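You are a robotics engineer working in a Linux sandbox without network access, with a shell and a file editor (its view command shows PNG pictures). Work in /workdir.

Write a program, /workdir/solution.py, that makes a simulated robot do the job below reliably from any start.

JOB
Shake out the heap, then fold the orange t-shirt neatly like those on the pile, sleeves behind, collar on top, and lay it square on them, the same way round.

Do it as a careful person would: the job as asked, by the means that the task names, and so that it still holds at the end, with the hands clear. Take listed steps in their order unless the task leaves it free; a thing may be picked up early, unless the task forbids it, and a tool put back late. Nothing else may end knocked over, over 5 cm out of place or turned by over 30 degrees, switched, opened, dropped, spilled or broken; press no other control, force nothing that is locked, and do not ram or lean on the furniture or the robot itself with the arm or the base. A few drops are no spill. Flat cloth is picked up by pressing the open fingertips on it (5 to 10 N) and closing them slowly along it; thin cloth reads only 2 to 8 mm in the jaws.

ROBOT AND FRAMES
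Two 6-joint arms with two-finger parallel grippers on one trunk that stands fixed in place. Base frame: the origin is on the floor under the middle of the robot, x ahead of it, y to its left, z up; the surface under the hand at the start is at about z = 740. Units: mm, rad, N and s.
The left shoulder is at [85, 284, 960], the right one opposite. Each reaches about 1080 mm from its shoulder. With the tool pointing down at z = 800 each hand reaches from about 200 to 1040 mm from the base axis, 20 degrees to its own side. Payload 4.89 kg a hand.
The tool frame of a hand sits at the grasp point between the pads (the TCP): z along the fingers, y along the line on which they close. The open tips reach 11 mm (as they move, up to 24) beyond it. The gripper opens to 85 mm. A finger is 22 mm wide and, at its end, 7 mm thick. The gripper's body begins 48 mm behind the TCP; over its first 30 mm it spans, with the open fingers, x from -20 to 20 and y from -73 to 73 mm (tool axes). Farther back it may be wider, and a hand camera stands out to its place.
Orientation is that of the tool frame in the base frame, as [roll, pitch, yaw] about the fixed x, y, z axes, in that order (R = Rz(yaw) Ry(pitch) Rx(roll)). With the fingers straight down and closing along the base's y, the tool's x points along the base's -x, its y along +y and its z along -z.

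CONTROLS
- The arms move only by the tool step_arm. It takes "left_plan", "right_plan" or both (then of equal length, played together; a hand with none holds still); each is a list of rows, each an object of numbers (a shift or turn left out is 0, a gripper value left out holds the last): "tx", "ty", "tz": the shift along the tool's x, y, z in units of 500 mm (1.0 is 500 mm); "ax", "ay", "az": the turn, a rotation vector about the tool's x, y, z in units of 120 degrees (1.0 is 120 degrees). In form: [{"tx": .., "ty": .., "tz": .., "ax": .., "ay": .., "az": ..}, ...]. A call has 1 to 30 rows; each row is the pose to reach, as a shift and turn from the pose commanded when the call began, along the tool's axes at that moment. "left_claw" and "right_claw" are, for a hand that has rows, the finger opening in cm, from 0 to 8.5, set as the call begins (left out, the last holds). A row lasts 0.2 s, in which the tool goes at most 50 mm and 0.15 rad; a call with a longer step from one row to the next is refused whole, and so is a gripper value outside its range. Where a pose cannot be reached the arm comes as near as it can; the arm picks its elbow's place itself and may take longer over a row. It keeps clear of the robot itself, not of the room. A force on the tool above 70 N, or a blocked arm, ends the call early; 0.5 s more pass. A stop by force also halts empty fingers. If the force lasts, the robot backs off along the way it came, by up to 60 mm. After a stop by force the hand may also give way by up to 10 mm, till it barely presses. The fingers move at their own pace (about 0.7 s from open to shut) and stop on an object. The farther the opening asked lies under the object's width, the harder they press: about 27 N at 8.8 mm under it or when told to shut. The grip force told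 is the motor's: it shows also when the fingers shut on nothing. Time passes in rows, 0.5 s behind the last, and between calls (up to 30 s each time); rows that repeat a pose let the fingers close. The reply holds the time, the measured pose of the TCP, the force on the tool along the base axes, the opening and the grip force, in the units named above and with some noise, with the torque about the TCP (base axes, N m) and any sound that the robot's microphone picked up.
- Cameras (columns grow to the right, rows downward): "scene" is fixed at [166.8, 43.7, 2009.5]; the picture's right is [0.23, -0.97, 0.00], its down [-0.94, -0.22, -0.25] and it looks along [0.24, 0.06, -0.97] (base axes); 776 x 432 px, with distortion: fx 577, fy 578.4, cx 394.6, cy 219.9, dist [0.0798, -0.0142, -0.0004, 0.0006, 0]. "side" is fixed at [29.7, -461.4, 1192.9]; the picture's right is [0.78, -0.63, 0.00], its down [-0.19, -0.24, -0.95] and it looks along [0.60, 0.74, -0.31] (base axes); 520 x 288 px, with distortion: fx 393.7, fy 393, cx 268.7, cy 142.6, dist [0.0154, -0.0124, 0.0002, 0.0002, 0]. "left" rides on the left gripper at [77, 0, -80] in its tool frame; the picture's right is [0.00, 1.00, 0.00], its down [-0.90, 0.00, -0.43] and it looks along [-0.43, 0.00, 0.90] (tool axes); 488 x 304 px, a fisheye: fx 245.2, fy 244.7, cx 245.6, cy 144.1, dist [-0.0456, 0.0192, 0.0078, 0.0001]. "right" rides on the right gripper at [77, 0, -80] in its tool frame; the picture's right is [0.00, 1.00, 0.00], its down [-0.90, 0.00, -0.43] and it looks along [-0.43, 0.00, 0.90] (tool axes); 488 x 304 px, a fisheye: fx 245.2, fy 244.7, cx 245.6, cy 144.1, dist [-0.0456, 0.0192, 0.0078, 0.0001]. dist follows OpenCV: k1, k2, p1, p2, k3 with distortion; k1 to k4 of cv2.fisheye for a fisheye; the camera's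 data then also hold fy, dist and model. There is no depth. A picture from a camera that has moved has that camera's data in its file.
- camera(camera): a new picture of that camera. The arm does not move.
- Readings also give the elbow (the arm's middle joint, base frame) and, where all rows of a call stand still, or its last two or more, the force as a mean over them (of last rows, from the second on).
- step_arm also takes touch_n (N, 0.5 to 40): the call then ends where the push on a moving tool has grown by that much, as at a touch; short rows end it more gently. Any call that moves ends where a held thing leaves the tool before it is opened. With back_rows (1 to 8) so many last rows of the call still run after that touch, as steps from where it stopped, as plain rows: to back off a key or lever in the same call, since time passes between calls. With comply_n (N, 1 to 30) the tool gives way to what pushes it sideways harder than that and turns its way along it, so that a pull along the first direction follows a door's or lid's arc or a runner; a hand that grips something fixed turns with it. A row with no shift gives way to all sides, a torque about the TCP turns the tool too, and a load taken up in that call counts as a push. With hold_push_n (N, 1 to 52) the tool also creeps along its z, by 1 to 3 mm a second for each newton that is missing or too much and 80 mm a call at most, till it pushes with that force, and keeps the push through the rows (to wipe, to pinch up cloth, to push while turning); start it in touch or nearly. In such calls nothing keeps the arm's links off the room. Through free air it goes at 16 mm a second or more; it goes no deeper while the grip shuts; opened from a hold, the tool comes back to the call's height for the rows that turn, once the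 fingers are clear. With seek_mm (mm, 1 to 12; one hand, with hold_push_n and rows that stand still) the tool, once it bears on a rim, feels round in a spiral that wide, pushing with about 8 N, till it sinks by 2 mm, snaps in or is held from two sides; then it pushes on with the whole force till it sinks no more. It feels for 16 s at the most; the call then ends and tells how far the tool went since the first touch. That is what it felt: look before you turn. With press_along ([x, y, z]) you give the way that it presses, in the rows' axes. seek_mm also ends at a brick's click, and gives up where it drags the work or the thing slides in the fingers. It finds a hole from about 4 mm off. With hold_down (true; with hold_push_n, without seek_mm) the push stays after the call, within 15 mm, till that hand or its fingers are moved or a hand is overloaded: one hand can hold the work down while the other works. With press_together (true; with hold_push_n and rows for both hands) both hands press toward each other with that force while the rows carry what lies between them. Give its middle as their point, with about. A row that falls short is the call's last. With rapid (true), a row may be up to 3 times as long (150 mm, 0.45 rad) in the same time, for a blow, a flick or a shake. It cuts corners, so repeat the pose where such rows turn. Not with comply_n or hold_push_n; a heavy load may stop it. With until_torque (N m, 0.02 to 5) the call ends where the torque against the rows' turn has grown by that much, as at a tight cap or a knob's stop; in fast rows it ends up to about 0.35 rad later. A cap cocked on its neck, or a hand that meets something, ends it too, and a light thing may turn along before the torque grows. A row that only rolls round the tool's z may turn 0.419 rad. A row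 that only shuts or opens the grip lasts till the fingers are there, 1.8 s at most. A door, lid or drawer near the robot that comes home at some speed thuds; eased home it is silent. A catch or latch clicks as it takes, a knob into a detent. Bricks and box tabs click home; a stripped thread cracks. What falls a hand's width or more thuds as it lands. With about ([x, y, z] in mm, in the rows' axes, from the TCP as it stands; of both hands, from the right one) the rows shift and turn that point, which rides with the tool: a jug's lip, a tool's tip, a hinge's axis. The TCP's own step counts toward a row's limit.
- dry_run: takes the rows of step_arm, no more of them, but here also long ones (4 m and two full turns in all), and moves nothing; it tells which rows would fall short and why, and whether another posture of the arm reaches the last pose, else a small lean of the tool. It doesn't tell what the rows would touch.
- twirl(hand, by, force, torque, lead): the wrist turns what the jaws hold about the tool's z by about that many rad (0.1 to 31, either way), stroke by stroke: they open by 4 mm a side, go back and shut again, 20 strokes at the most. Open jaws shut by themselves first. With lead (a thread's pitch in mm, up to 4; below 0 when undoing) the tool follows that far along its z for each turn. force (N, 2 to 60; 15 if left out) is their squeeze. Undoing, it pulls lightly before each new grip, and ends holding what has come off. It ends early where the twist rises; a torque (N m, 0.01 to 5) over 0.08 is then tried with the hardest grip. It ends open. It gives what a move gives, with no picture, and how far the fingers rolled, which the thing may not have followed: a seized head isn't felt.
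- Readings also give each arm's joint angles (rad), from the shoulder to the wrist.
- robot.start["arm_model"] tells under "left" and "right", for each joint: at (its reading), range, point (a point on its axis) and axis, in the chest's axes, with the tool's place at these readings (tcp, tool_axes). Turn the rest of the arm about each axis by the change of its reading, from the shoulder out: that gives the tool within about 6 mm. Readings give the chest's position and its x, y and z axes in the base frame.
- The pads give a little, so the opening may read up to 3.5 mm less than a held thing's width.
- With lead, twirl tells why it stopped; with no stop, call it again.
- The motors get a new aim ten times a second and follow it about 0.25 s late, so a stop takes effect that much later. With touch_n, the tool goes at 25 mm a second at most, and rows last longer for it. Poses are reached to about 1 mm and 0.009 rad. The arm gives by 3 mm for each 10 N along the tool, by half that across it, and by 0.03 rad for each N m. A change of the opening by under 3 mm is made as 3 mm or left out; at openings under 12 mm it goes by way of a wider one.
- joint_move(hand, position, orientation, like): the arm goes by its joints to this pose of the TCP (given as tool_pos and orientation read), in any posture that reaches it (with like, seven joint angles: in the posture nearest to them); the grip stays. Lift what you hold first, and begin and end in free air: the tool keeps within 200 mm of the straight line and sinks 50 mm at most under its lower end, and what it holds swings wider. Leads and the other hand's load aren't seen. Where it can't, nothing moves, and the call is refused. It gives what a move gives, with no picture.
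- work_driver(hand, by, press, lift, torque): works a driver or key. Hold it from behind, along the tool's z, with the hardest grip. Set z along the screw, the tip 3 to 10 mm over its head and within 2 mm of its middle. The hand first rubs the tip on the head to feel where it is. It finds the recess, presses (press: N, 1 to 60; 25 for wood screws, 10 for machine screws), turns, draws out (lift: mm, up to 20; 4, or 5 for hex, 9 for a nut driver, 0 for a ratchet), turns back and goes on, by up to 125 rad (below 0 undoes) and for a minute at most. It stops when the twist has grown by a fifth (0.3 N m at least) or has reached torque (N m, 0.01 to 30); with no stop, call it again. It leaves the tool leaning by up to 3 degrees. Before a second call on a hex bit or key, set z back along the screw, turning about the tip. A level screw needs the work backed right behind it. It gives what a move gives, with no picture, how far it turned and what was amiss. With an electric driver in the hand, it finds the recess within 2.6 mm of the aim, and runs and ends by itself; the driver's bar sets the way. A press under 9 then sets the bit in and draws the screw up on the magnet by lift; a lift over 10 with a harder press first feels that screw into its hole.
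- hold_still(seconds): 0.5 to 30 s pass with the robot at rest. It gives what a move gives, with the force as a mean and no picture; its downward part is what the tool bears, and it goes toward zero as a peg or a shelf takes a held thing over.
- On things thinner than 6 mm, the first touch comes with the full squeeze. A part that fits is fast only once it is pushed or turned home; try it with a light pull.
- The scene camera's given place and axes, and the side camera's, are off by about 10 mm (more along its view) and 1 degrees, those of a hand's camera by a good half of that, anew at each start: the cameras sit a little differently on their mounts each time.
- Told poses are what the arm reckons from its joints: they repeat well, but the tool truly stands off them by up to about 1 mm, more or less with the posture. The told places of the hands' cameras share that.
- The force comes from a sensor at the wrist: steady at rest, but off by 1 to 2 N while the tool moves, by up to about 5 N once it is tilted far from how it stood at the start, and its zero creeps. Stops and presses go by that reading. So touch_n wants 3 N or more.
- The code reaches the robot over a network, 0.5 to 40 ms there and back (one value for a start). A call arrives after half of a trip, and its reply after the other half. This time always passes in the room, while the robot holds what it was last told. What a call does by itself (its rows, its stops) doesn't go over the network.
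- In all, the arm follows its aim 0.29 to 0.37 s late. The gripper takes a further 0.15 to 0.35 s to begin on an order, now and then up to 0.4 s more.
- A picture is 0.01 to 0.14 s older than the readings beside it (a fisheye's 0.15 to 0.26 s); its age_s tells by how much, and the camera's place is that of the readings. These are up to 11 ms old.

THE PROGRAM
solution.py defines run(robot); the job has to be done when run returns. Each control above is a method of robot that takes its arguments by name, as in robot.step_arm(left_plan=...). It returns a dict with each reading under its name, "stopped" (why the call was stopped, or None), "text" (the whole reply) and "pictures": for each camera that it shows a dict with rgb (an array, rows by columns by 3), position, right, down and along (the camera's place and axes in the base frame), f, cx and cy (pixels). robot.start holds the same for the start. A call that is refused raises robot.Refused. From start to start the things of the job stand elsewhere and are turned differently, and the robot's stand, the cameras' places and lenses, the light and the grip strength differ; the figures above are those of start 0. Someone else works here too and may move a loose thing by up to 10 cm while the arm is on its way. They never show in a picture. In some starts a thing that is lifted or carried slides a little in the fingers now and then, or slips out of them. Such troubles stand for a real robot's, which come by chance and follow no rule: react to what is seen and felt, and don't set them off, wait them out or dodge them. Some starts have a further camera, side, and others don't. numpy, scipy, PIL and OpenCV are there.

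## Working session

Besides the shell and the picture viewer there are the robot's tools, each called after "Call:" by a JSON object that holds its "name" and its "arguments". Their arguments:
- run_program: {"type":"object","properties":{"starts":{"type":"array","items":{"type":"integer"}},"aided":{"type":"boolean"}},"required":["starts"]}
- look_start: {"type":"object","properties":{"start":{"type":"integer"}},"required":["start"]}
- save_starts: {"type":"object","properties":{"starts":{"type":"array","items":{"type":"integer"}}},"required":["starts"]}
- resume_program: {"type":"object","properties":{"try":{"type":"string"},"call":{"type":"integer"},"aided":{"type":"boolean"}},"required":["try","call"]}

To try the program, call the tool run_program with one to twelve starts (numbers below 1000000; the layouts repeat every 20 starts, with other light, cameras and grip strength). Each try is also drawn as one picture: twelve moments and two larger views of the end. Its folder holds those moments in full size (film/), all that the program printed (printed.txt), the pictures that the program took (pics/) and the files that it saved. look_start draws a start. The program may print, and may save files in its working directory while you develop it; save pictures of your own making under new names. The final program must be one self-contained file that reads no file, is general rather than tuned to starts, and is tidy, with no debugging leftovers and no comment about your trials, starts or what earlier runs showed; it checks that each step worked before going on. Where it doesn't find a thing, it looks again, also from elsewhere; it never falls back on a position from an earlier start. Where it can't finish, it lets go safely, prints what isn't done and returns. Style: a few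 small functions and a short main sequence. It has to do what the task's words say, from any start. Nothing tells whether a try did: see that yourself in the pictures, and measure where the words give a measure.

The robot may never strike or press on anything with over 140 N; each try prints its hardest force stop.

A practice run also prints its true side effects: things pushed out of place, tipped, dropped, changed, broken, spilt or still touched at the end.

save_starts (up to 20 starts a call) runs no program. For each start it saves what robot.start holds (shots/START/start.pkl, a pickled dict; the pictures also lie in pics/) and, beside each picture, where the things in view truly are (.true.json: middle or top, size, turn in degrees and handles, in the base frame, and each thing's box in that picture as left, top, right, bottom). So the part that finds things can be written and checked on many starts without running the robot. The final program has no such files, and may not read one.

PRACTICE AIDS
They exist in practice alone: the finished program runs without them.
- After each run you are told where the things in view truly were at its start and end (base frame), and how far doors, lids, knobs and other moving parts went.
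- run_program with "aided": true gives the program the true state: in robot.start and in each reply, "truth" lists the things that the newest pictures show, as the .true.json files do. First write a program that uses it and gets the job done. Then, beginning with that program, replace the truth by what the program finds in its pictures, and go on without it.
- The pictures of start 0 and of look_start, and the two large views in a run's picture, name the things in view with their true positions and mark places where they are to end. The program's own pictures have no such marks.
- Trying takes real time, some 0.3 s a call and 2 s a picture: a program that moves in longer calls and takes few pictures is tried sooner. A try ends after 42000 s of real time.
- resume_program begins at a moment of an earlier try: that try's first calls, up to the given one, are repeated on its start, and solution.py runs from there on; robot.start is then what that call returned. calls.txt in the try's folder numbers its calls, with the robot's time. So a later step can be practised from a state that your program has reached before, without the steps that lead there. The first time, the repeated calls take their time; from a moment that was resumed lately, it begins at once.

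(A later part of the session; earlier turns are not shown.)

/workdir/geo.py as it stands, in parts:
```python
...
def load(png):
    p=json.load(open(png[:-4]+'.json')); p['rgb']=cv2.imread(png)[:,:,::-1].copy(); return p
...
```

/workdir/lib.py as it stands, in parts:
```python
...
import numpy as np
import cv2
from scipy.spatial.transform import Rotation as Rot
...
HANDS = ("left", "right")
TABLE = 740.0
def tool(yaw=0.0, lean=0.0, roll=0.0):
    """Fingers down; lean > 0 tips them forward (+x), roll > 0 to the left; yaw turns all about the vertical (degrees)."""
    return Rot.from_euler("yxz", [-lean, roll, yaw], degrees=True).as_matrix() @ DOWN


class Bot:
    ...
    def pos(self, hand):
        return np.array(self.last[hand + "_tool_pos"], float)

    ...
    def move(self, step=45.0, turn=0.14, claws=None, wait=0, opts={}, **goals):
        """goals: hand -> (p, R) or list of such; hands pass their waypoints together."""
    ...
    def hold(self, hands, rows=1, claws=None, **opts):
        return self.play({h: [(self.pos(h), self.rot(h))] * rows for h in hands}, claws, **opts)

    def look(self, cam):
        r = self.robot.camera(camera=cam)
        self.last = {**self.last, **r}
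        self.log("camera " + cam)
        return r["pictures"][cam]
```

```bash
cd /workdir; ls -R runs | head -80; cat runs/002_start0/calls.txt | cut -c1-200; head -c 7000 runs/002_start0/printed.txt
```

```text
runs:
002_start0

runs/002_start0:
calls.txt
film
film.png
pics
printed.txt
solution.py

runs/002_start0/film:
00_0s.png
01_0s.png
02_6s.png
03_6s.png
04_6s.png
05_9s.png
06_9s.png
07_11s.png
08_11s.png
09_11s.png
10_14s.png
11_14s.png

runs/002_start0/pics:
000_left.json
000_left.png
000_right.json
000_right.png
000_scene.json
000_scene.png
000_side.json
000_side.png
002_left.json
002_left.png
003_right.json
003_right.png
008_scene.json
008_scene.png
010_right.json
010_right.png
011_scene.json
011_scene.png
012_left.json
012_left.png
014_right.json
014_right.png
1 1.6 s step_arm
2 1.6 s camera
3 1.6 s camera
4 3.9 s step_arm
5 5.6 s step_arm
6 8.9 s step_arm
7 8.9 s camera
8 11.4 s step_arm
9 11.4 s camera
10 11.5 s camera
11 11.5 s camera
12 14.0 s hold_still
13 14.0 s camera
dict_keys(['stopped', 'text', 't', 'left_tool_pos', 'left_orientation', 'left_ft_force', 'left_wrist_torque', 'left_grip_width', 'left_finger_force', 'left_joint angles', 'left_elbow', 'right_tool_pos', 'right_orientation', 'right_ft_force', 'right_wrist_torque', 'right_grip_width', 'right_finger_force', 'right_joint angles', 'right_elbow', 'chest position', 'chest axes', 'truth', 'pictures', 'arm_model']) [{'name': 'orange t-shirt', 'centre': [488.0, 82.0, 772.0], 'corners': [[415.0, 5.0, 749.0], [616.0, 25.0, 744.0], [560.0, 161.0, 748.0], [422.0, 169.0, 797.0]], 'top_z': 834.0, 'own_corners': [[424.0, 73.0, 741.0], [499.0, 83.0, 741.0], [592.0, 22.0, 741.0], [459.0, 3.0, 741.0]], 'lies_open': 0.18, 'neck': [565.0, -9.0, 743.0]}, {'name': 'folded orange t-shirt', 'centre': [469.0, -333.0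, 800.0], 'size': [215.0, 244.0, 21.0], 'yaw': -92.0, 'tilt': 0, 'foot_top_z': [789.0, 810.0]}, {'name': 'folded orange t-shirt', 'centre': [471.0, -340.0, 779.0], 'size': [215.0, 244.0, 21.0], 'yaw': -90.0, 'tilt': 0, 'foot_top_z': [767.0, 791.0]}, {'name': 'folded orange t-shirt', 'centre': [476.0, -336.0, 758.0], 'size': [215.0, 244.0, 21.0], 'yaw': -93.0, 'tilt': 0, 'foot_top_z': [746.0, 770.0]}, {'name': 'shirt board', 'centre': [473.0, -337.0, 744.0], 'size': [220.0, 290.0, 8.0], 'yaw': -92.0, 'tilt': 0, 'foot_top_z': [740.0, 748.0]}]
[   0.9s t=1.6] step 4   stop=None | l [ 450.  300. 1150.] F[0.1 0.5 0. ] w85.3 | r [ 450. -150. 1150.] F[ 0.1 -0.5  0.1] w85.3
       {'top_z': 834.0, 'own_corners': [[424.0, 73.0, 741.0], [499.0, 83.0, 741.0], [592.0, 22.0, 741.0], [459.0, 3.0, 741.0]], 'lies_open': 0.18, 'neck': [565.0, -9.0, 743.0]}
dict_keys(['stopped', 'text', 't', 'left_tool_pos', 'left_orientation', 'left_ft_force', 'left_wrist_torque', 'left_grip_width', 'left_finger_force', 'left_joint angles', 'left_elbow', 'right_tool_pos', 'right_orientation', 'right_ft_force', 'right_wrist_torque', 'right_grip_width', 'right_finger_force', 'right_joint angles', 'right_elbow', "left joints allow a turn about the tool's z of", "right joints allow a turn about the tool's z of", 'chest position', 'chest axes', 'truth', 'pictures']) None t: 1.6
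left_tool_pos: [449.8, 300.3, 1150.2]
left_orientation: [-3.14, -0.346, 3.14]
left_ft_force: [0.1, 0.5, 0.0]
left_wrist_torque: [-0.08, 0.03, 0.0]
left_grip_width: 85.3
left_finger_force: 0.0
left_joint angles: [-0.031, -0.042, 0.0, 1.543, 1.157, 1.58, -0.031]
left_elbow: [43.0, 412.1, 1385.1]
right_tool_pos: [449.8, -150.3, 1150.1]
right_orientation: [-3.14, -0.345, 3.142]
right_ft_force: [0.1, -0.5, 0.1]
right_wrist_torque: [0.07, 0.02, -0.01]
right_grip_width: 85.3
right_finger_force: 0.1
right_joint angles: [0.271, 0.098, 0.0, 1.401, 1.166, 1.482, 0.257]
right_elbow: [97.9, -402.1, 1382.8]
left joints allow a turn about the tool's z of: [2.967, -2.967]
right joints allow a turn about the tool's z of: [2.793, -3.316]
chest position: [-0.1, -0.0, 960.0]
chest axes: [[1.0, -0.0001, 0.0], [0.0001, 1.0, 0.0], [0.0, 0.0, 1.0]]
[   1.5s t=1.6] camera left stop=None | l [ 450.  300. 1150.] F[0.1 0.5 0. ] w85.3 | r [ 450. -150. 1150.] F[ 0.1 -0.5  0.1] w85.3
       {'top_z': 834.0, 'own_corners': [[424.0, 73.0, 741.0], [499.0, 83.0, 741.0], [592.0, 22.0, 741.0], [459.0, 3.0, 741.0]], 'lies_open': 0.18, 'neck': [565.0, -9.0, 743.0]}
[   1.9s t=1.6] camera right stop=None | l [ 450.  300. 1150.] F[0.1 0.5 0. ] w85.3 | r [ 450. -150. 1150.] F[ 0.1 -0.5  0.1] w85.3
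       {'top_z': 834.0, 'own_corners': [[424.0, 73.0, 741.0], [499.0, 83.0, 741.0], [592.0, 22.0, 741.0], [459.0, 3.0, 741.0]], 'lies_open': 0.18, 'neck': [565.0, -9.0, 743.0]}
[   3.2s t=3.9] step 8 {'left': 70}  stop=None | l [487.  81. 900.] F[0.2 0.2 0.3] w70.4 | r [ 450. -300. 1099.] F[0.4 0.5 0. ] w85.3
       {'top_z': 834.0, 'own_corners': [[424.0, 73.0, 741.0], [499.0, 83.0, 741.0], [592.0, 22.0, 741.0], [459.0, 3.0, 741.0]], 'lies_open': 0.18, 'neck': [565.0, -9.0, 743.0]}
[  10.1s t=5.6] step 5   stop=None | l [489.  82. 800.] F[0.  0.  0.5] w70.4 | r [ 450. -299. 1099.] F[0.  0.6 0.1] w85.3
       {'top_z': 828.0, 'own_corners': [[424.0, 73.0, 741.0], [499.0, 83.0, 741.0], [592.0, 22.0, 741.0], [459.0, 3.0, 741.0]], 'lies_open': 0.18, 'neck': [565.0, -8.0, 742.0]}
[  72.0s t=8.9] step 5 {'left': 0}  stop=None | l [488.  82. 800.] F[ 0.  -0.5  0.9] w9.7 | r [ 450. -299. 1099.] F[0.4 0.5 0.1] w85.3
       {'top_z': 837.0, 'own_corners': [[425.0, 74.0, 742.0], [499.0, 89.0, 741.0], [587.0, 25.0, 745.0], [470.0, 10.0, 741.0]], 'lies_open': 0.17, 'neck': [554.0, 5.0, 743.0]}
[  73.0s t=8.9] camera scene stop=None | l [488.  82. 800.] F[ 0.  -0.5  0.9] w9.7 | r [ 450. -299. 1099.] F[0.4 0.5 0.1] w85.3
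       {'top_z': 837.0, 'own_corners': [[425.0, 74.0, 742.0], [499.0, 89.0, 741.0], [587.0, 25.0, 745.0], [470.0, 10.0, 741.0]], 'lies_open': 0.17, 'neck': [554.0, 5.0, 743.0]}
[ 107.8s t=11.4] step 14   stop=stopped in row 10 (right hand): the arm was blocked (forearm on something outside); the commanded pose is now the measured one | l [ 509.  121. 1146.] F[ 1.6 -0.4 -1.6] w9.7 | r [ 468. -299. 1100.] F[-0.3  0.6  0.5] w85.3
       {'top_z': 1181.0, 'own_corners': [[433.0, 122.0, 866.0], [498.0, 119.0, 891.0], [556.0, 125.0, 1009.0], [472.0, 100.0, 1025.0]], 'lies_open': 0.11, 'neck': [565.0, 65.0, 1044.0]}
[ 108.7s t=11.4] camera right stop=None | l [ 509.  121. 1146.] F[ 1.6 -0.4 -1.6] w9.7 | r [ 468. -299. 1100.] F[-0.3  0.6  0.5] w85.3
       {'top_z': 1181.0, 'own_corners': [[433.0, 118.0, 866.0], [499.0, 119.0, 891.0], [556.0, 126.0, 1009.0], [473.0, 99.0, 1025.0]], 'lies_open': 0.1, 'neck': [566.0, 67.0, 1043.0]}
[ 109.5s t=11.4] camera scene stop=None | l [ 509.  121. 1146.] F[ 1.6 -0.4 -1.6] w9.7 | r [ 468. -299. 1100.] F[-0.3  0.6  0.5] w85.3
       {'top_z': 1180.0, 'own_corners': [[432.0, 114.0, 867.0], [501.0, 120.0, 890.0], [557.0, 127.0, 1008.0], [473.0, 97.0, 1025.0]], 'lies_open': 0.1, 'neck': [565.0, 69.0, 1042.0]}
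[ 110.3s t=11.4] camera left stop=None | l [ 509.  121. 1146.] F[ 1.6 -0.4 -1.6] w9.7 | r [ 468. -299. 1100.] F[-0.3  0.6  0.5] w85.3
       {'top_z': 1180.0, 'own_corners': [[431.0, 110.0, 867.0], [502.0, 120.0, 890.0], [557.0, 128.0, 1008.0], [472.0, 96.0, 1025.0]], 'lies_open': 0.1, 'neck': [564.0, 70.0, 1041.0]}
t: 14.0
left_tool_pos: [507.6, 120.0, 1142.9]
left_orientation: [-3.135, 0.009, -3.138]
left_ft_force: [0.1, 0.1, -0.5]
left_mean force: [0.18, 0.06, -0.44]
left_wrist_torque: [-0.04, 0.01, -0.01]
left_grip_width: 9.7
left_finger_force: 26.3
left_joint angles: [0.337, 0.065, 0.0, 1.508, 1.581, 1.567, 0.342]
left_elbow: [82.9, 403.9, 1384.0]
right_tool_pos: [466.8, -299.1, 1099.6]
right_orientation: [2.878, 0.588, -2.396]
right_ft_force: [-0.5, 0.5, 1.0]
right_mean force: [-0.73, 0.54, 0.77]
right_wrist_torque: [-0.1, 0.01, -0.04]
right_grip_width: 85.3
right_finger_force: 0.0
right_joint angles: [-0.426, -0.384, 0.0, 2.098, 1.674, 0.934, -1.265]
right_elbow: [-82.0, -348.0, 1354.0]
the right forearm leant on something, up to 6 N
chest position: [-0.1,
```

View /workdir/runs/002_start0/film.png

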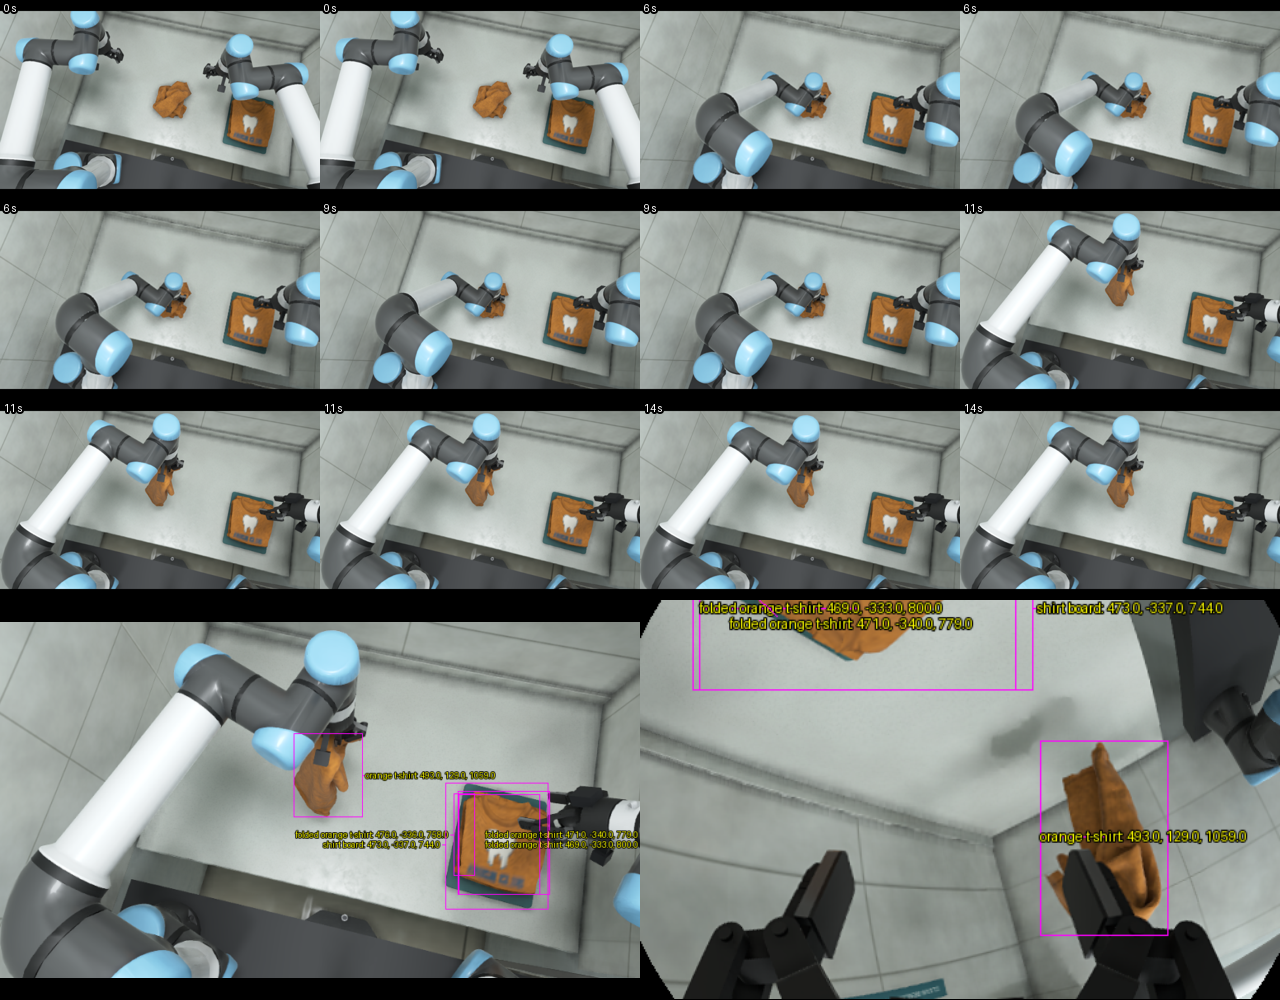

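```bash
cd /workdir; which gcc g++ cc clang tcc rustc go make ffmpeg; python3 -c "import numba" ; python3 -c "import matplotlib"; python3 -c "import skimage"; cat > kin.py <<'EOF'
"""offline clearance checker"""
import numpy as np, pickle
from scipy.spatial.transform import Rotation as Rot
from scipy.optimize import least_squares
from lib import tool
M=pickle.load(open('/workdir/shots/0/start.pkl','rb'))['arm_model']
def fk(hand,q):
    m=M[hand]; R=np.eye(3); t=np.zeros(3); pts=[];ax=[]
    for i in range(7):
        p=R@np.array(m['point'][i])+t; a=R@np.array(m['axis'][i]); pts.append(p+[0,0,960]); ax.append(a)
        if i==2: continue
        D=Rot.from_rotvec(a/np.linalg.norm(a)*(q[i]-m['at'][i])).as_matrix()
        R=D@R; t=D@(t-p)+p
    return R@np.array(m['tcp'])+t+[0,0,960], R@np.array(m['tool_axes']).T, pts, ax
def ik(hand,p,R,q0=None):
    q0=np.array(M[hand]['at'] if q0 is None else q0,float)
    def f(q):
        a,b,_,_=fk(hand,q); return np.r_[a-p,300*Rot.from_matrix(b.T@R).as_rotvec(),(q-q0)*.01]
    r=least_squares(f,q0,method='lm'); return r.x,np.linalg.norm(r.fun[:6])
def capsules(hand,q):
    p,R,P,A=fk(hand,q)
    s=1 if hand=='left' else -1
    out=A[1]*s   # outward
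    c={'upper':(P[1],P[3]-out*131,55),'elbow':(P[3]-out*190,P[3]+out*20,60),'fore':(P[3],P[4],42),'w1':(P[4]+out*20,P[5],42)}
    u=P[6]+R[:,2]*-100; d=(u-P[5])/100
    c['w2']=(P[5]-d*20,u,42); c['w3']=(u-R[:,2]*20,p-R[:,2]*95,42)
    c['grip']=(p-R[:,2]*60+R[:,1]*50,p-R[:,2]*60-R[:,1]*50,22)
    c['cam']=(p-R[:,2]*90+R[:,0]*80,p-R[:,2]*110+R[:,0]*40,20)
    return c
def pts(c,n=12): return c[0]+np.linspace(0,1,n)[:,None]*(c[1]-c[0])
def clear(hand,q):
    res={}
    for k,c in capsules(hand,q).items():
        P=pts(c); r=c[2]
        sh=np.hypot(np.maximum(0,740-P[:,0]),np.maximum(0,1420-P[:,2])).min()-r
        for n,v in (('side',585-np.abs(P[:,1]).max()-r),('back',935-P[:,0].max()-r),('shelf',sh),('table',P[:,2].min()-740-r)):
            if n not in res or v<res[n][0]: res[n]=(round(v),k)
    return res
def mutual(ql,qr):
    best=(1e9,)
    for k,a in capsules('left',ql).items():
        for l,b in capsules('right',qr).items():
            d=np.linalg.norm(pts(a)[:,None]-pts(b)[None],axis=2).min()-a[2]-b[2]
            if d<best[0]: best=(round(d),k,l)
    return best
def solve(hand,p,R,n=4):
    m=M[hand]; q=np.array(m['at']); p0,R0,_,_=fk(hand,q); rv=Rot.from_matrix(R0.T@R).as_rotvec()
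    for s in np.arange(1,n+1)/n:
        q,e=ik(hand,p0+s*(np.array(p)-p0),R0@Rot.from_rotvec(s*rv).as_matrix(),q)
    return q,e
def check(left=None,right=None):
    qs={}
    for h,g in (('left',left),('right',right)):
        if g is None: continue
        q,e=solve(h,*g); qs[h]=q
        rg=np.array(M[h]['range']); bad=[i for i in range(7) if i!=2 and not rg[i,0]<q[i]<rg[i,1]]
        print(h,g[0],'err %.0f'%e,np.round(q,2),clear(h,q),'LIMIT %s'%bad if bad else '')
    if len(qs)==2: print('   mutual',mutual(qs['left'],qs['right']))
EOF
python3 -c "
from kin import *
q=[-0.426, -0.384, 0.0, 2.098, 1.674, 0.934, -1.265]
p,R,P,A=fk('right',q); print(p,P,clear('right',q))
for z in (1300,1400,1450,1500):
    check(([450,0,z],tool()))
    check(([450,0,z],tool(0,0,-45)))
for p in ([300,420,750],[550,420,750],[850,400,750],[300,-200,750],[850,-200,750]): check((p,tool()))
check(([350,-240,820],tool()),([350,-440,820],tool()))
check(([600,-240,820],tool()),([600,-440,820],tool()))
check(([600,-240,820],tool(0,0,-20)),([600,-440,820],tool(0,0,0)))
check(([350,100,750],tool()),([800,100,750],tool()))
check(([800,100,750],tool()),([350,100,750],tool()))
check(([800,350,750],tool()),([350,350,750],tool()))
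check(([350,350,750],tool()),([800,350,750],tool()))
"
```

```text
[ 467.08611105 -299.53626971 1099.64189405] [array([  60., -420.,  960.]), array([ 117.08443734, -294.34564467,  960.        ]), array([ 117.08443734, -294.34564467,  960.        ]), array([ -82.04789557, -347.86902815, 1354.01714608]), array([ 271.21702339, -508.11278494, 1298.09867474]), array([ 323.68631511, -392.48591338, 1298.09871829]), array([ 436.37653328, -378.30040058, 1213.73459111])] {'side': (17, 'w1'), 'back': (421, 'grip'), 'shelf': (305, 'w3'), 'table': (165, 'upper')}
left [450, 0, 1300] err 0 [0.59 0.25 0.   0.88 1.12 1.57 0.59] {'side': (152, 'elbow'), 'back': (443, 'w2'), 'shelf': (248, 'w2'), 'table': (165, 'upper')} 
left [450, 0, 1300] err 0 [ 0.27 -0.1   0.    1.51  1.68  0.82  0.38] {'side': (81, 'elbow'), 'back': (443, 'w3'), 'shelf': (248, 'w2'), 'table': (165, 'upper')} 
left [450, 0, 1400] err 3 [ 0.59  0.59  0.   -0.    0.6   1.57  0.59] {'side': (225, 'elbow'), 'back': (444, 'w3'), 'shelf': (249, 'w3'), 'table': (165, 'upper')} LIMIT [3]
left [450, 0, 1400] err 0 [ 0.27 -0.03  0.    1.18  1.41  0.82  0.38] {'side': (89, 'elbow'), 'back': (443, 'w3'), 'shelf': (248, 'w3'), 'table': (165, 'upper')} 
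left [450, 0, 1450] err 37 [ 0.57  0.54  0.   -0.    0.62  1.56  0.58] {'side': (214, 'elbow'), 'back': (459, 'w3'), 'shelf': (264, 'w3'), 'table': (165, 'upper')} LIMIT [3]
left [450, 0, 1450] err 0 [0.27 0.04 0.   0.97 1.27 0.82 0.38] {'side': (97, 'elbow'), 'back': (443, 'w2'), 'shelf': (248, 'w2'), 'table': (165, 'upper')} 
left [450, 0, 1500] err 71 [ 0.56  0.5   0.   -0.    0.64  1.55  0.57] {'side': (203, 'elbow'), 'back': (472, 'w3'), 'shelf': (277, 'w3'), 'table': (165, 'upper')} LIMIT [3]
left [450, 0, 1500] err 0 [0.27 0.13 0.   0.7  1.1  0.82 0.38] {'side': (108, 'elbow'), 'back': (443, 'w2'), 'shelf': (248, 'w2'), 'table': (165, 'upper')} 
left [300, 420, 750] err 0 [-0.59  0.13  0.    2.9   3.03  1.57 -0.59] {'side': (57, 'w1'), 'back': (593, 'w3'), 'shelf': (466, 'elbow'), 'table': (48, 'grip')} LIMIT [3]
left [550, 420, 750] err 0 [-0.28  0.46  0.    2.2   2.66  1.57 -0.28] {'side': (9, 'w1'), 'back': (343, 'w3'), 'shelf': (390, 'elbow'), 'table': (48, 'grip')} 
left [850, 400, 750] err 0 [-0.15  0.96  0.    1.18  2.14  1.57 -0.15] {'side': (12, 'w1'), 'back': (43, 'w2'), 'shelf': (316, 'elbow'), 'table': (48, 'grip')} 
left [300, -200, 750] err 0 [1.   0.73 0.   1.66 2.39 1.57 1.  ] {'side': (185, 'upper'), 'back': (524, 'w1'), 'shelf': (475, 'elbow'), 'table': (48, 'grip')} 
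left [850, -200, 750] err 61 [ 0.52  1.55  0.   -0.    1.67  1.55  0.52] {'side': (230, 'upper'), 'back': (90, 'w3'), 'shelf': (369, 'w3'), 'table': (43, 'grip')} LIMIT [3]
left [350, -240, 820] err 0 [0.97 0.72 0.   1.43 2.16 1.57 0.97] {'side': (188, 'upper'), 'back': (478, 'w1'), 'shelf': (442, 'w1'), 'table': (118, 'grip')} 
right [350, -440, 820] err 0 [-0.55 -0.17  0.    2.68  2.51  1.57 -0.55] {'side': (30, 'w1'), 'back': (543, 'w3'), 'shelf': (474, 'w3'), 'table': (118, 'grip')} 
   mutual (56, 'grip', 'grip')
left [600, -240, 820] err 0 [0.73 1.04 0.   0.82 1.86 1.57 0.73] {'side': (213, 'upper'), 'back': (270, 'w1'), 'shelf': (324, 'w3'), 'table': (118, 'grip')} 
right [600, -440, 820] err 0 [-0.29  0.39  0.    2.02  2.41  1.57 -0.29] {'side': (-10, 'w1'), 'back': (293, 'w3'), 'shelf': (324, 'w3'), 'table': (118, 'grip')} 
   mutual (56, 'grip', 'grip')
left [600, -240, 820] err 0 [0.65 0.92 0.   1.16 2.29 1.29 0.68] {'side': (220, 'upper'), 'back': (282, 'w1'), 'shelf': (338, 'w3'), 'table': (97, 'grip')} 
right [600, -440, 820] err 0 [-0.29  0.39  0.    2.02  2.41  1.57 -0.29] {'side': (-10, 'w1'), 'back': (293, 'w3'), 'shelf': (324, 'w3'), 'table': (118, 'grip')} 
   mutual (80, 'grip', 'grip')
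left [350, 100, 750] err 0 [0.52 0.39 0.   2.36 2.75 1.57 0.52] {'side': (173, 'elbow'), 'back': (543, 'w3'), 'shelf': (479, 'elbow'), 'table': (48, 'grip')} 
right [800, 100, 750] err 0 [0.46 1.31 0.   0.46 1.77 1.57 0.46] {'side': (233, 'upper'), 'back': (93, 'w3'), 'shelf': (366, 'w3'), 'table': (48, 'grip')} 
   mutual (69, 'w3', 'elbow')
left [800, 100, 750] err 0 [0.24 1.   0.   1.1  2.1  1.57 0.24] {'side': (178, 'elbow'), 'back': (93, 'w2'), 'shelf': (328, 'fore'), 'table': (48, 'grip')} 
right [350, 100, 750] err 0 [0.83 0.62 0.   1.88 2.5  1.57 0.83] {'side': (203, 'upper'), 'back': (501, 'w1'), 'shelf': (458, 'elbow'), 'table': (48, 'grip')} 
   mutual (82, 'elbow', 'w3')
left [800, 350, 750] err 0 [-0.09  0.87  0.    1.37  2.24  1.57 -0.09] {'side': (55, 'w1'), 'back': (93, 'w2'), 'shelf': (325, 'fore'), 'table': (48, 'grip')} 
right [350, 350, 750] err 0 [1.05 1.04 0.   1.02 2.06 1.57 1.05] {'side': (163, 'grip'), 'back': (466, 'w1'), 'shelf': (483, 'elbow'), 'table': (48, 'grip')} 
   mutual (30, 'upper', 'w2')
left [350, 350, 750] err 0 [-0.23  0.21  0.    2.73  2.94  1.57 -0.23] {'side': (73, 'w1'), 'back': (543, 'w3'), 'shelf': (492, 'elbow'), 'table': (48, 'grip')} 
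right [800, 350, 750] err 112 [0.66 1.57 0.   0.   1.78 1.54 0.66] {'side': (219, 'upper'), 'back': (170, 'w3'), 'shelf': (375, 'w3'), 'table': (38, 'grip')} LIMIT [3]
   mutual (228, 'upper', 'elbow')which: no gcc in (/usr/local/sbin:/usr/local/bin:/usr/sbin:/usr/bin:/sbin:/bin)
which: no g++ in (/usr/local/sbin:/usr/local/bin:/usr/sbin:/usr/bin:/sbin:/bin)
which: no cc in (/usr/local/sbin:/usr/local/bin:/usr/sbin:/usr/bin:/sbin:/bin)
which: no clang in (/usr/local/sbin:/usr/local/bin:/usr/sbin:/usr/bin:/sbin:/bin)
which: no tcc in (/usr/local/sbin:/usr/local/bin:/usr/sbin:/usr/bin:/sbin:/bin)
which: no rustc in (/usr/local/sbin:/usr/local/bin:/usr/sbin:/usr/bin:/sbin:/bin)
which: no go in (/usr/local/sbin:/usr/local/bin:/usr/sbin:/usr/bin:/sbin:/bin)
which: no make in (/usr/local/sbin:/usr/local/bin:/usr/sbin:/usr/bin:/sbin:/bin)
which: no ffmpeg in (/usr/local/sbin:/usr/local/bin:/usr/sbin:/usr/bin:/sbin:/bin)
Traceback (most recent call last):
  File "<string>", line 1, in <module>
    import numba
ModuleNotFoundError: No module named 'numba'
Traceback (most recent call last):
  File "<string>", line 1, in <module>
    import matplotlib
ModuleNotFoundError: No module named 'matplotlib'
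Traceback (most recent call last):
  File "<string>", line 1, in <module>
    import skimage
ModuleNotFoundError: No module named 'skimage'
```

```bash
cd /workdir; sed -i "s/'w1':(P\[4\]+out\*20/'w1':(P[4]+out*38/" kin.py
cat > vis.py <<'EOF'

GRID_X, GRID_Y, CELL = 960.0, 600.0, 2.0
GRID = np.stack(np.meshgrid(GRID_X - CELL * np.arange(380), GRID_Y - CELL * np.arange(600), indexing="ij"), -1)


def project(pic, pts):
    d = pts - np.asarray(pic["position"])
    x, y, z = (d @ np.asarray(pic[a]) for a in ("right", "down", "along"))
    r = np.hypot(x, y) + 1e-9
    t = np.arctan2(r, z)
    k = pic["dist"]
    g = t * (1 + sum(k[i] * t ** (2 * i + 2) for i in range(4))) / r
    uv = np.stack([x * g * pic["f"] + pic["cx"], y * g * pic["fy"] + pic["cy"]], -1)
    return np.where(t[..., None] < 1.1, uv, -99).astype(np.float32)


def from_above(pic, z):
    """The picture redrawn on the grid at height z, and how much each cell may be trusted."""
    uv = project(pic, np.dstack([GRID, np.full(GRID.shape[:2], z)]))
    rgb = cv2.remap(np.ascontiguousarray(pic["rgb"]), uv[..., 0], uv[..., 1], cv2.INTER_CUBIC)
    u, v = np.abs(uv[..., 0] - pic["cx"]), uv[..., 1] - pic["cy"]
    h, w = pic["rgb"].shape[:2]
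    seen = (uv[..., 0] > 1) & (uv[..., 0] < w - 2) & (uv[..., 1] > 1) & (uv[..., 1] < h - 20) & ~((v > 25) & (u > 60))
    return rgb, np.where(seen, 1 / (1 + u), 0)


def mosaic(pics, z):
    rgbs, trust = map(np.array, zip(*(from_above(p, z) for p in pics)))
    best = trust.argmax(0)
    out = np.take_along_axis(rgbs, best[None, ..., None], 0)[0]
    out[trust.max(0) == 0] = 0
    return out


def orange(rgb):
    f = cv2.GaussianBlur(rgb.astype(np.float32), (0, 0), 0.7)
    r, g, b = f[..., 0], f[..., 1], f[..., 2]
    return ((r - b) > 0.33 * r + 4) & (r > 1.12 * g)


def shirt_mask(rgb):
    m = orange(rgb) & (GRID[..., 1] > -205)
    m = ndimage.binary_fill_holes(ndimage.binary_closing(m, iterations=2))
    labels, n = ndimage.label(m)
    return labels == 1 + np.argmax(np.bincount(labels.ravel())[1:])

EOF
sed -i 's/^import cv2$/import cv2\nfrom scipy import ndimage/' lib.py
cat > exp.py <<'EOF'
LOOK = {"left": ([520, 320, 1250], tool(0, -12)), "right": ([520, 20, 1250], tool(0, -12))}
FAST = {"rapid": True}
count = [0]

def survey(b):
    b.move(step=110, turn=0.35, claws={"left": 85, "right": 85}, wait=2, opts=FAST, **LOOK)
    rgb = mosaic([b.look(h) for h in HANDS], TABLE + 6)
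    count[0] += 1
    cv2.imwrite(f"top_{count[0]:02d}.png", rgb[..., ::-1])
    return rgb, shirt_mask(rgb)

def pinch(b, z, opening, **at):
    hands = list(at)
    b.move(step=110, turn=0.35, opts=FAST, claws={h: opening for h in hands}, **{h: ([*p, z + 70], tool(y)) for h, (p, y) in at.items()})
    b.move(step=25, **{h: ([*p, z], tool(y)) for h, (p, y) in at.items()})

def run(robot):
    b = Bot(robot)
    rgb, m = survey(b)
    c = GRID[m].mean(0)
    b.move(right=([480, -300, 1150], tool(0)), step=110, turn=.35, opts=FAST)
    pinch(b, 805, 45, left=(c, 0))
    b.hold(["left"], 1, claws={"left": 0})
    for k in range(2):
        b.move(left=[([*b.pos("left")[:2], 1000], None), ([450, 370, 1440], tool(0, 20))], step=110, turn=.35, opts=FAST, wait=3)
        if k == 0:
            b.move(right=([450, -200, 1150], tool(0, 0, 30)), step=110, turn=.35, opts=FAST)
        b.move(left=([500, -130, 830], tool(0)), right=([480, -380, 1150], tool(0, 0, -10)), step=70, turn=.35, opts=FAST)
        b.hold(["left"], 1, claws={"left": 50})
        rgb, m = survey(b)
        P = GRID[m]
        tip = P[P[:, 1] > P[:, 1].max() - 6].mean(0)
        near = P[np.linalg.norm(P - tip, axis=1) < 40].mean(0)
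        print("tip", tip, near)
        if k == 1:
            break
        b.move(right=([480, -300, 1150], tool(0)), step=110, turn=.35, opts=FAST)
        pinch(b, TABLE + 26, 50, left=(near, 0))
        b.hold(["left"], 2, hold_push_n=6)
        b.hold(["left"], 1, claws={"left": 0}, hold_push_n=6)
EOF
sed -i '/if k == 0:/,+1d' exp.py
cat lib.py vis.py exp.py > solution.py
python3 -c "
from kin import *
check(([520, 320, 1250], tool(0, -12)),([520, 20, 1250], tool(0, -12)))
check(([450, 370, 1440], tool(0, 20)),([480, -300, 1150], tool(0)))
check(([500, -130, 830], tool(0)),([480, -380, 1150], tool(0, 0, -10)))
check(([500, 80, 800], tool(0)),([480, -300, 1150], tool(0)))
"
```

```text
left [520, 320, 1250] err 0 [-0.07  0.08  0.    1.17  1.04  1.58 -0.07] {'side': (65, 'w1'), 'back': (319, 'w3'), 'shelf': (124, 'w3'), 'table': (165, 'upper')} 
right [520, 20, 1250] err 0 [0.51 0.52 0.   0.58 0.92 1.47 0.5 ] {'side': (197, 'elbow'), 'back': (318, 'w3'), 'shelf': (123, 'w3'), 'table': (165, 'upper')} 
   mutual (156, 'grip', 'grip')
left [450, 370, 1440] err 0 [-0.28 -0.25  0.    1.09  1.17  1.47 -0.27] {'side': (41, 'w1'), 'back': (475, 'w3'), 'shelf': (280, 'w3'), 'table': (165, 'upper')} 
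right [480, -300, 1150] err 0 [-0.03 -0.18  0.    1.72  1.54  1.57 -0.03] {'side': (81, 'w1'), 'back': (413, 'w3'), 'shelf': (218, 'w3'), 'table': (165, 'upper')} 
   mutual (303, 'elbow', 'elbow')
left [500, -130, 830] err 0 [0.7  0.68 0.   1.49 2.16 1.57 0.7 ] {'side': (215, 'upper'), 'back': (362, 'w1'), 'shelf': (364, 'w1'), 'table': (128, 'grip')} 
right [480, -380, 1150] err 0 [-0.13 -0.2   0.    1.75  1.57  1.74 -0.13] {'side': (54, 'w1'), 'back': (413, 'w3'), 'shelf': (218, 'w3'), 'table': (165, 'upper')} 
   mutual (156, 'w3', 'grip')
left [500, 80, 800] err 0 [0.41 0.46 0.   1.99 2.44 1.57 0.41] {'side': (168, 'elbow'), 'back': (393, 'w3'), 'shelf': (389, 'w3'), 'table': (98, 'grip')} 
right [480, -300, 1150] err 0 [-0.03 -0.18  0.    1.72  1.54  1.57 -0.03] {'side': (81, 'w1'), 'back': (413, 'w3'), 'shelf': (218, 'w3'), 'table': (165, 'upper')} 
   mutual (298, 'w3', 'grip')
```

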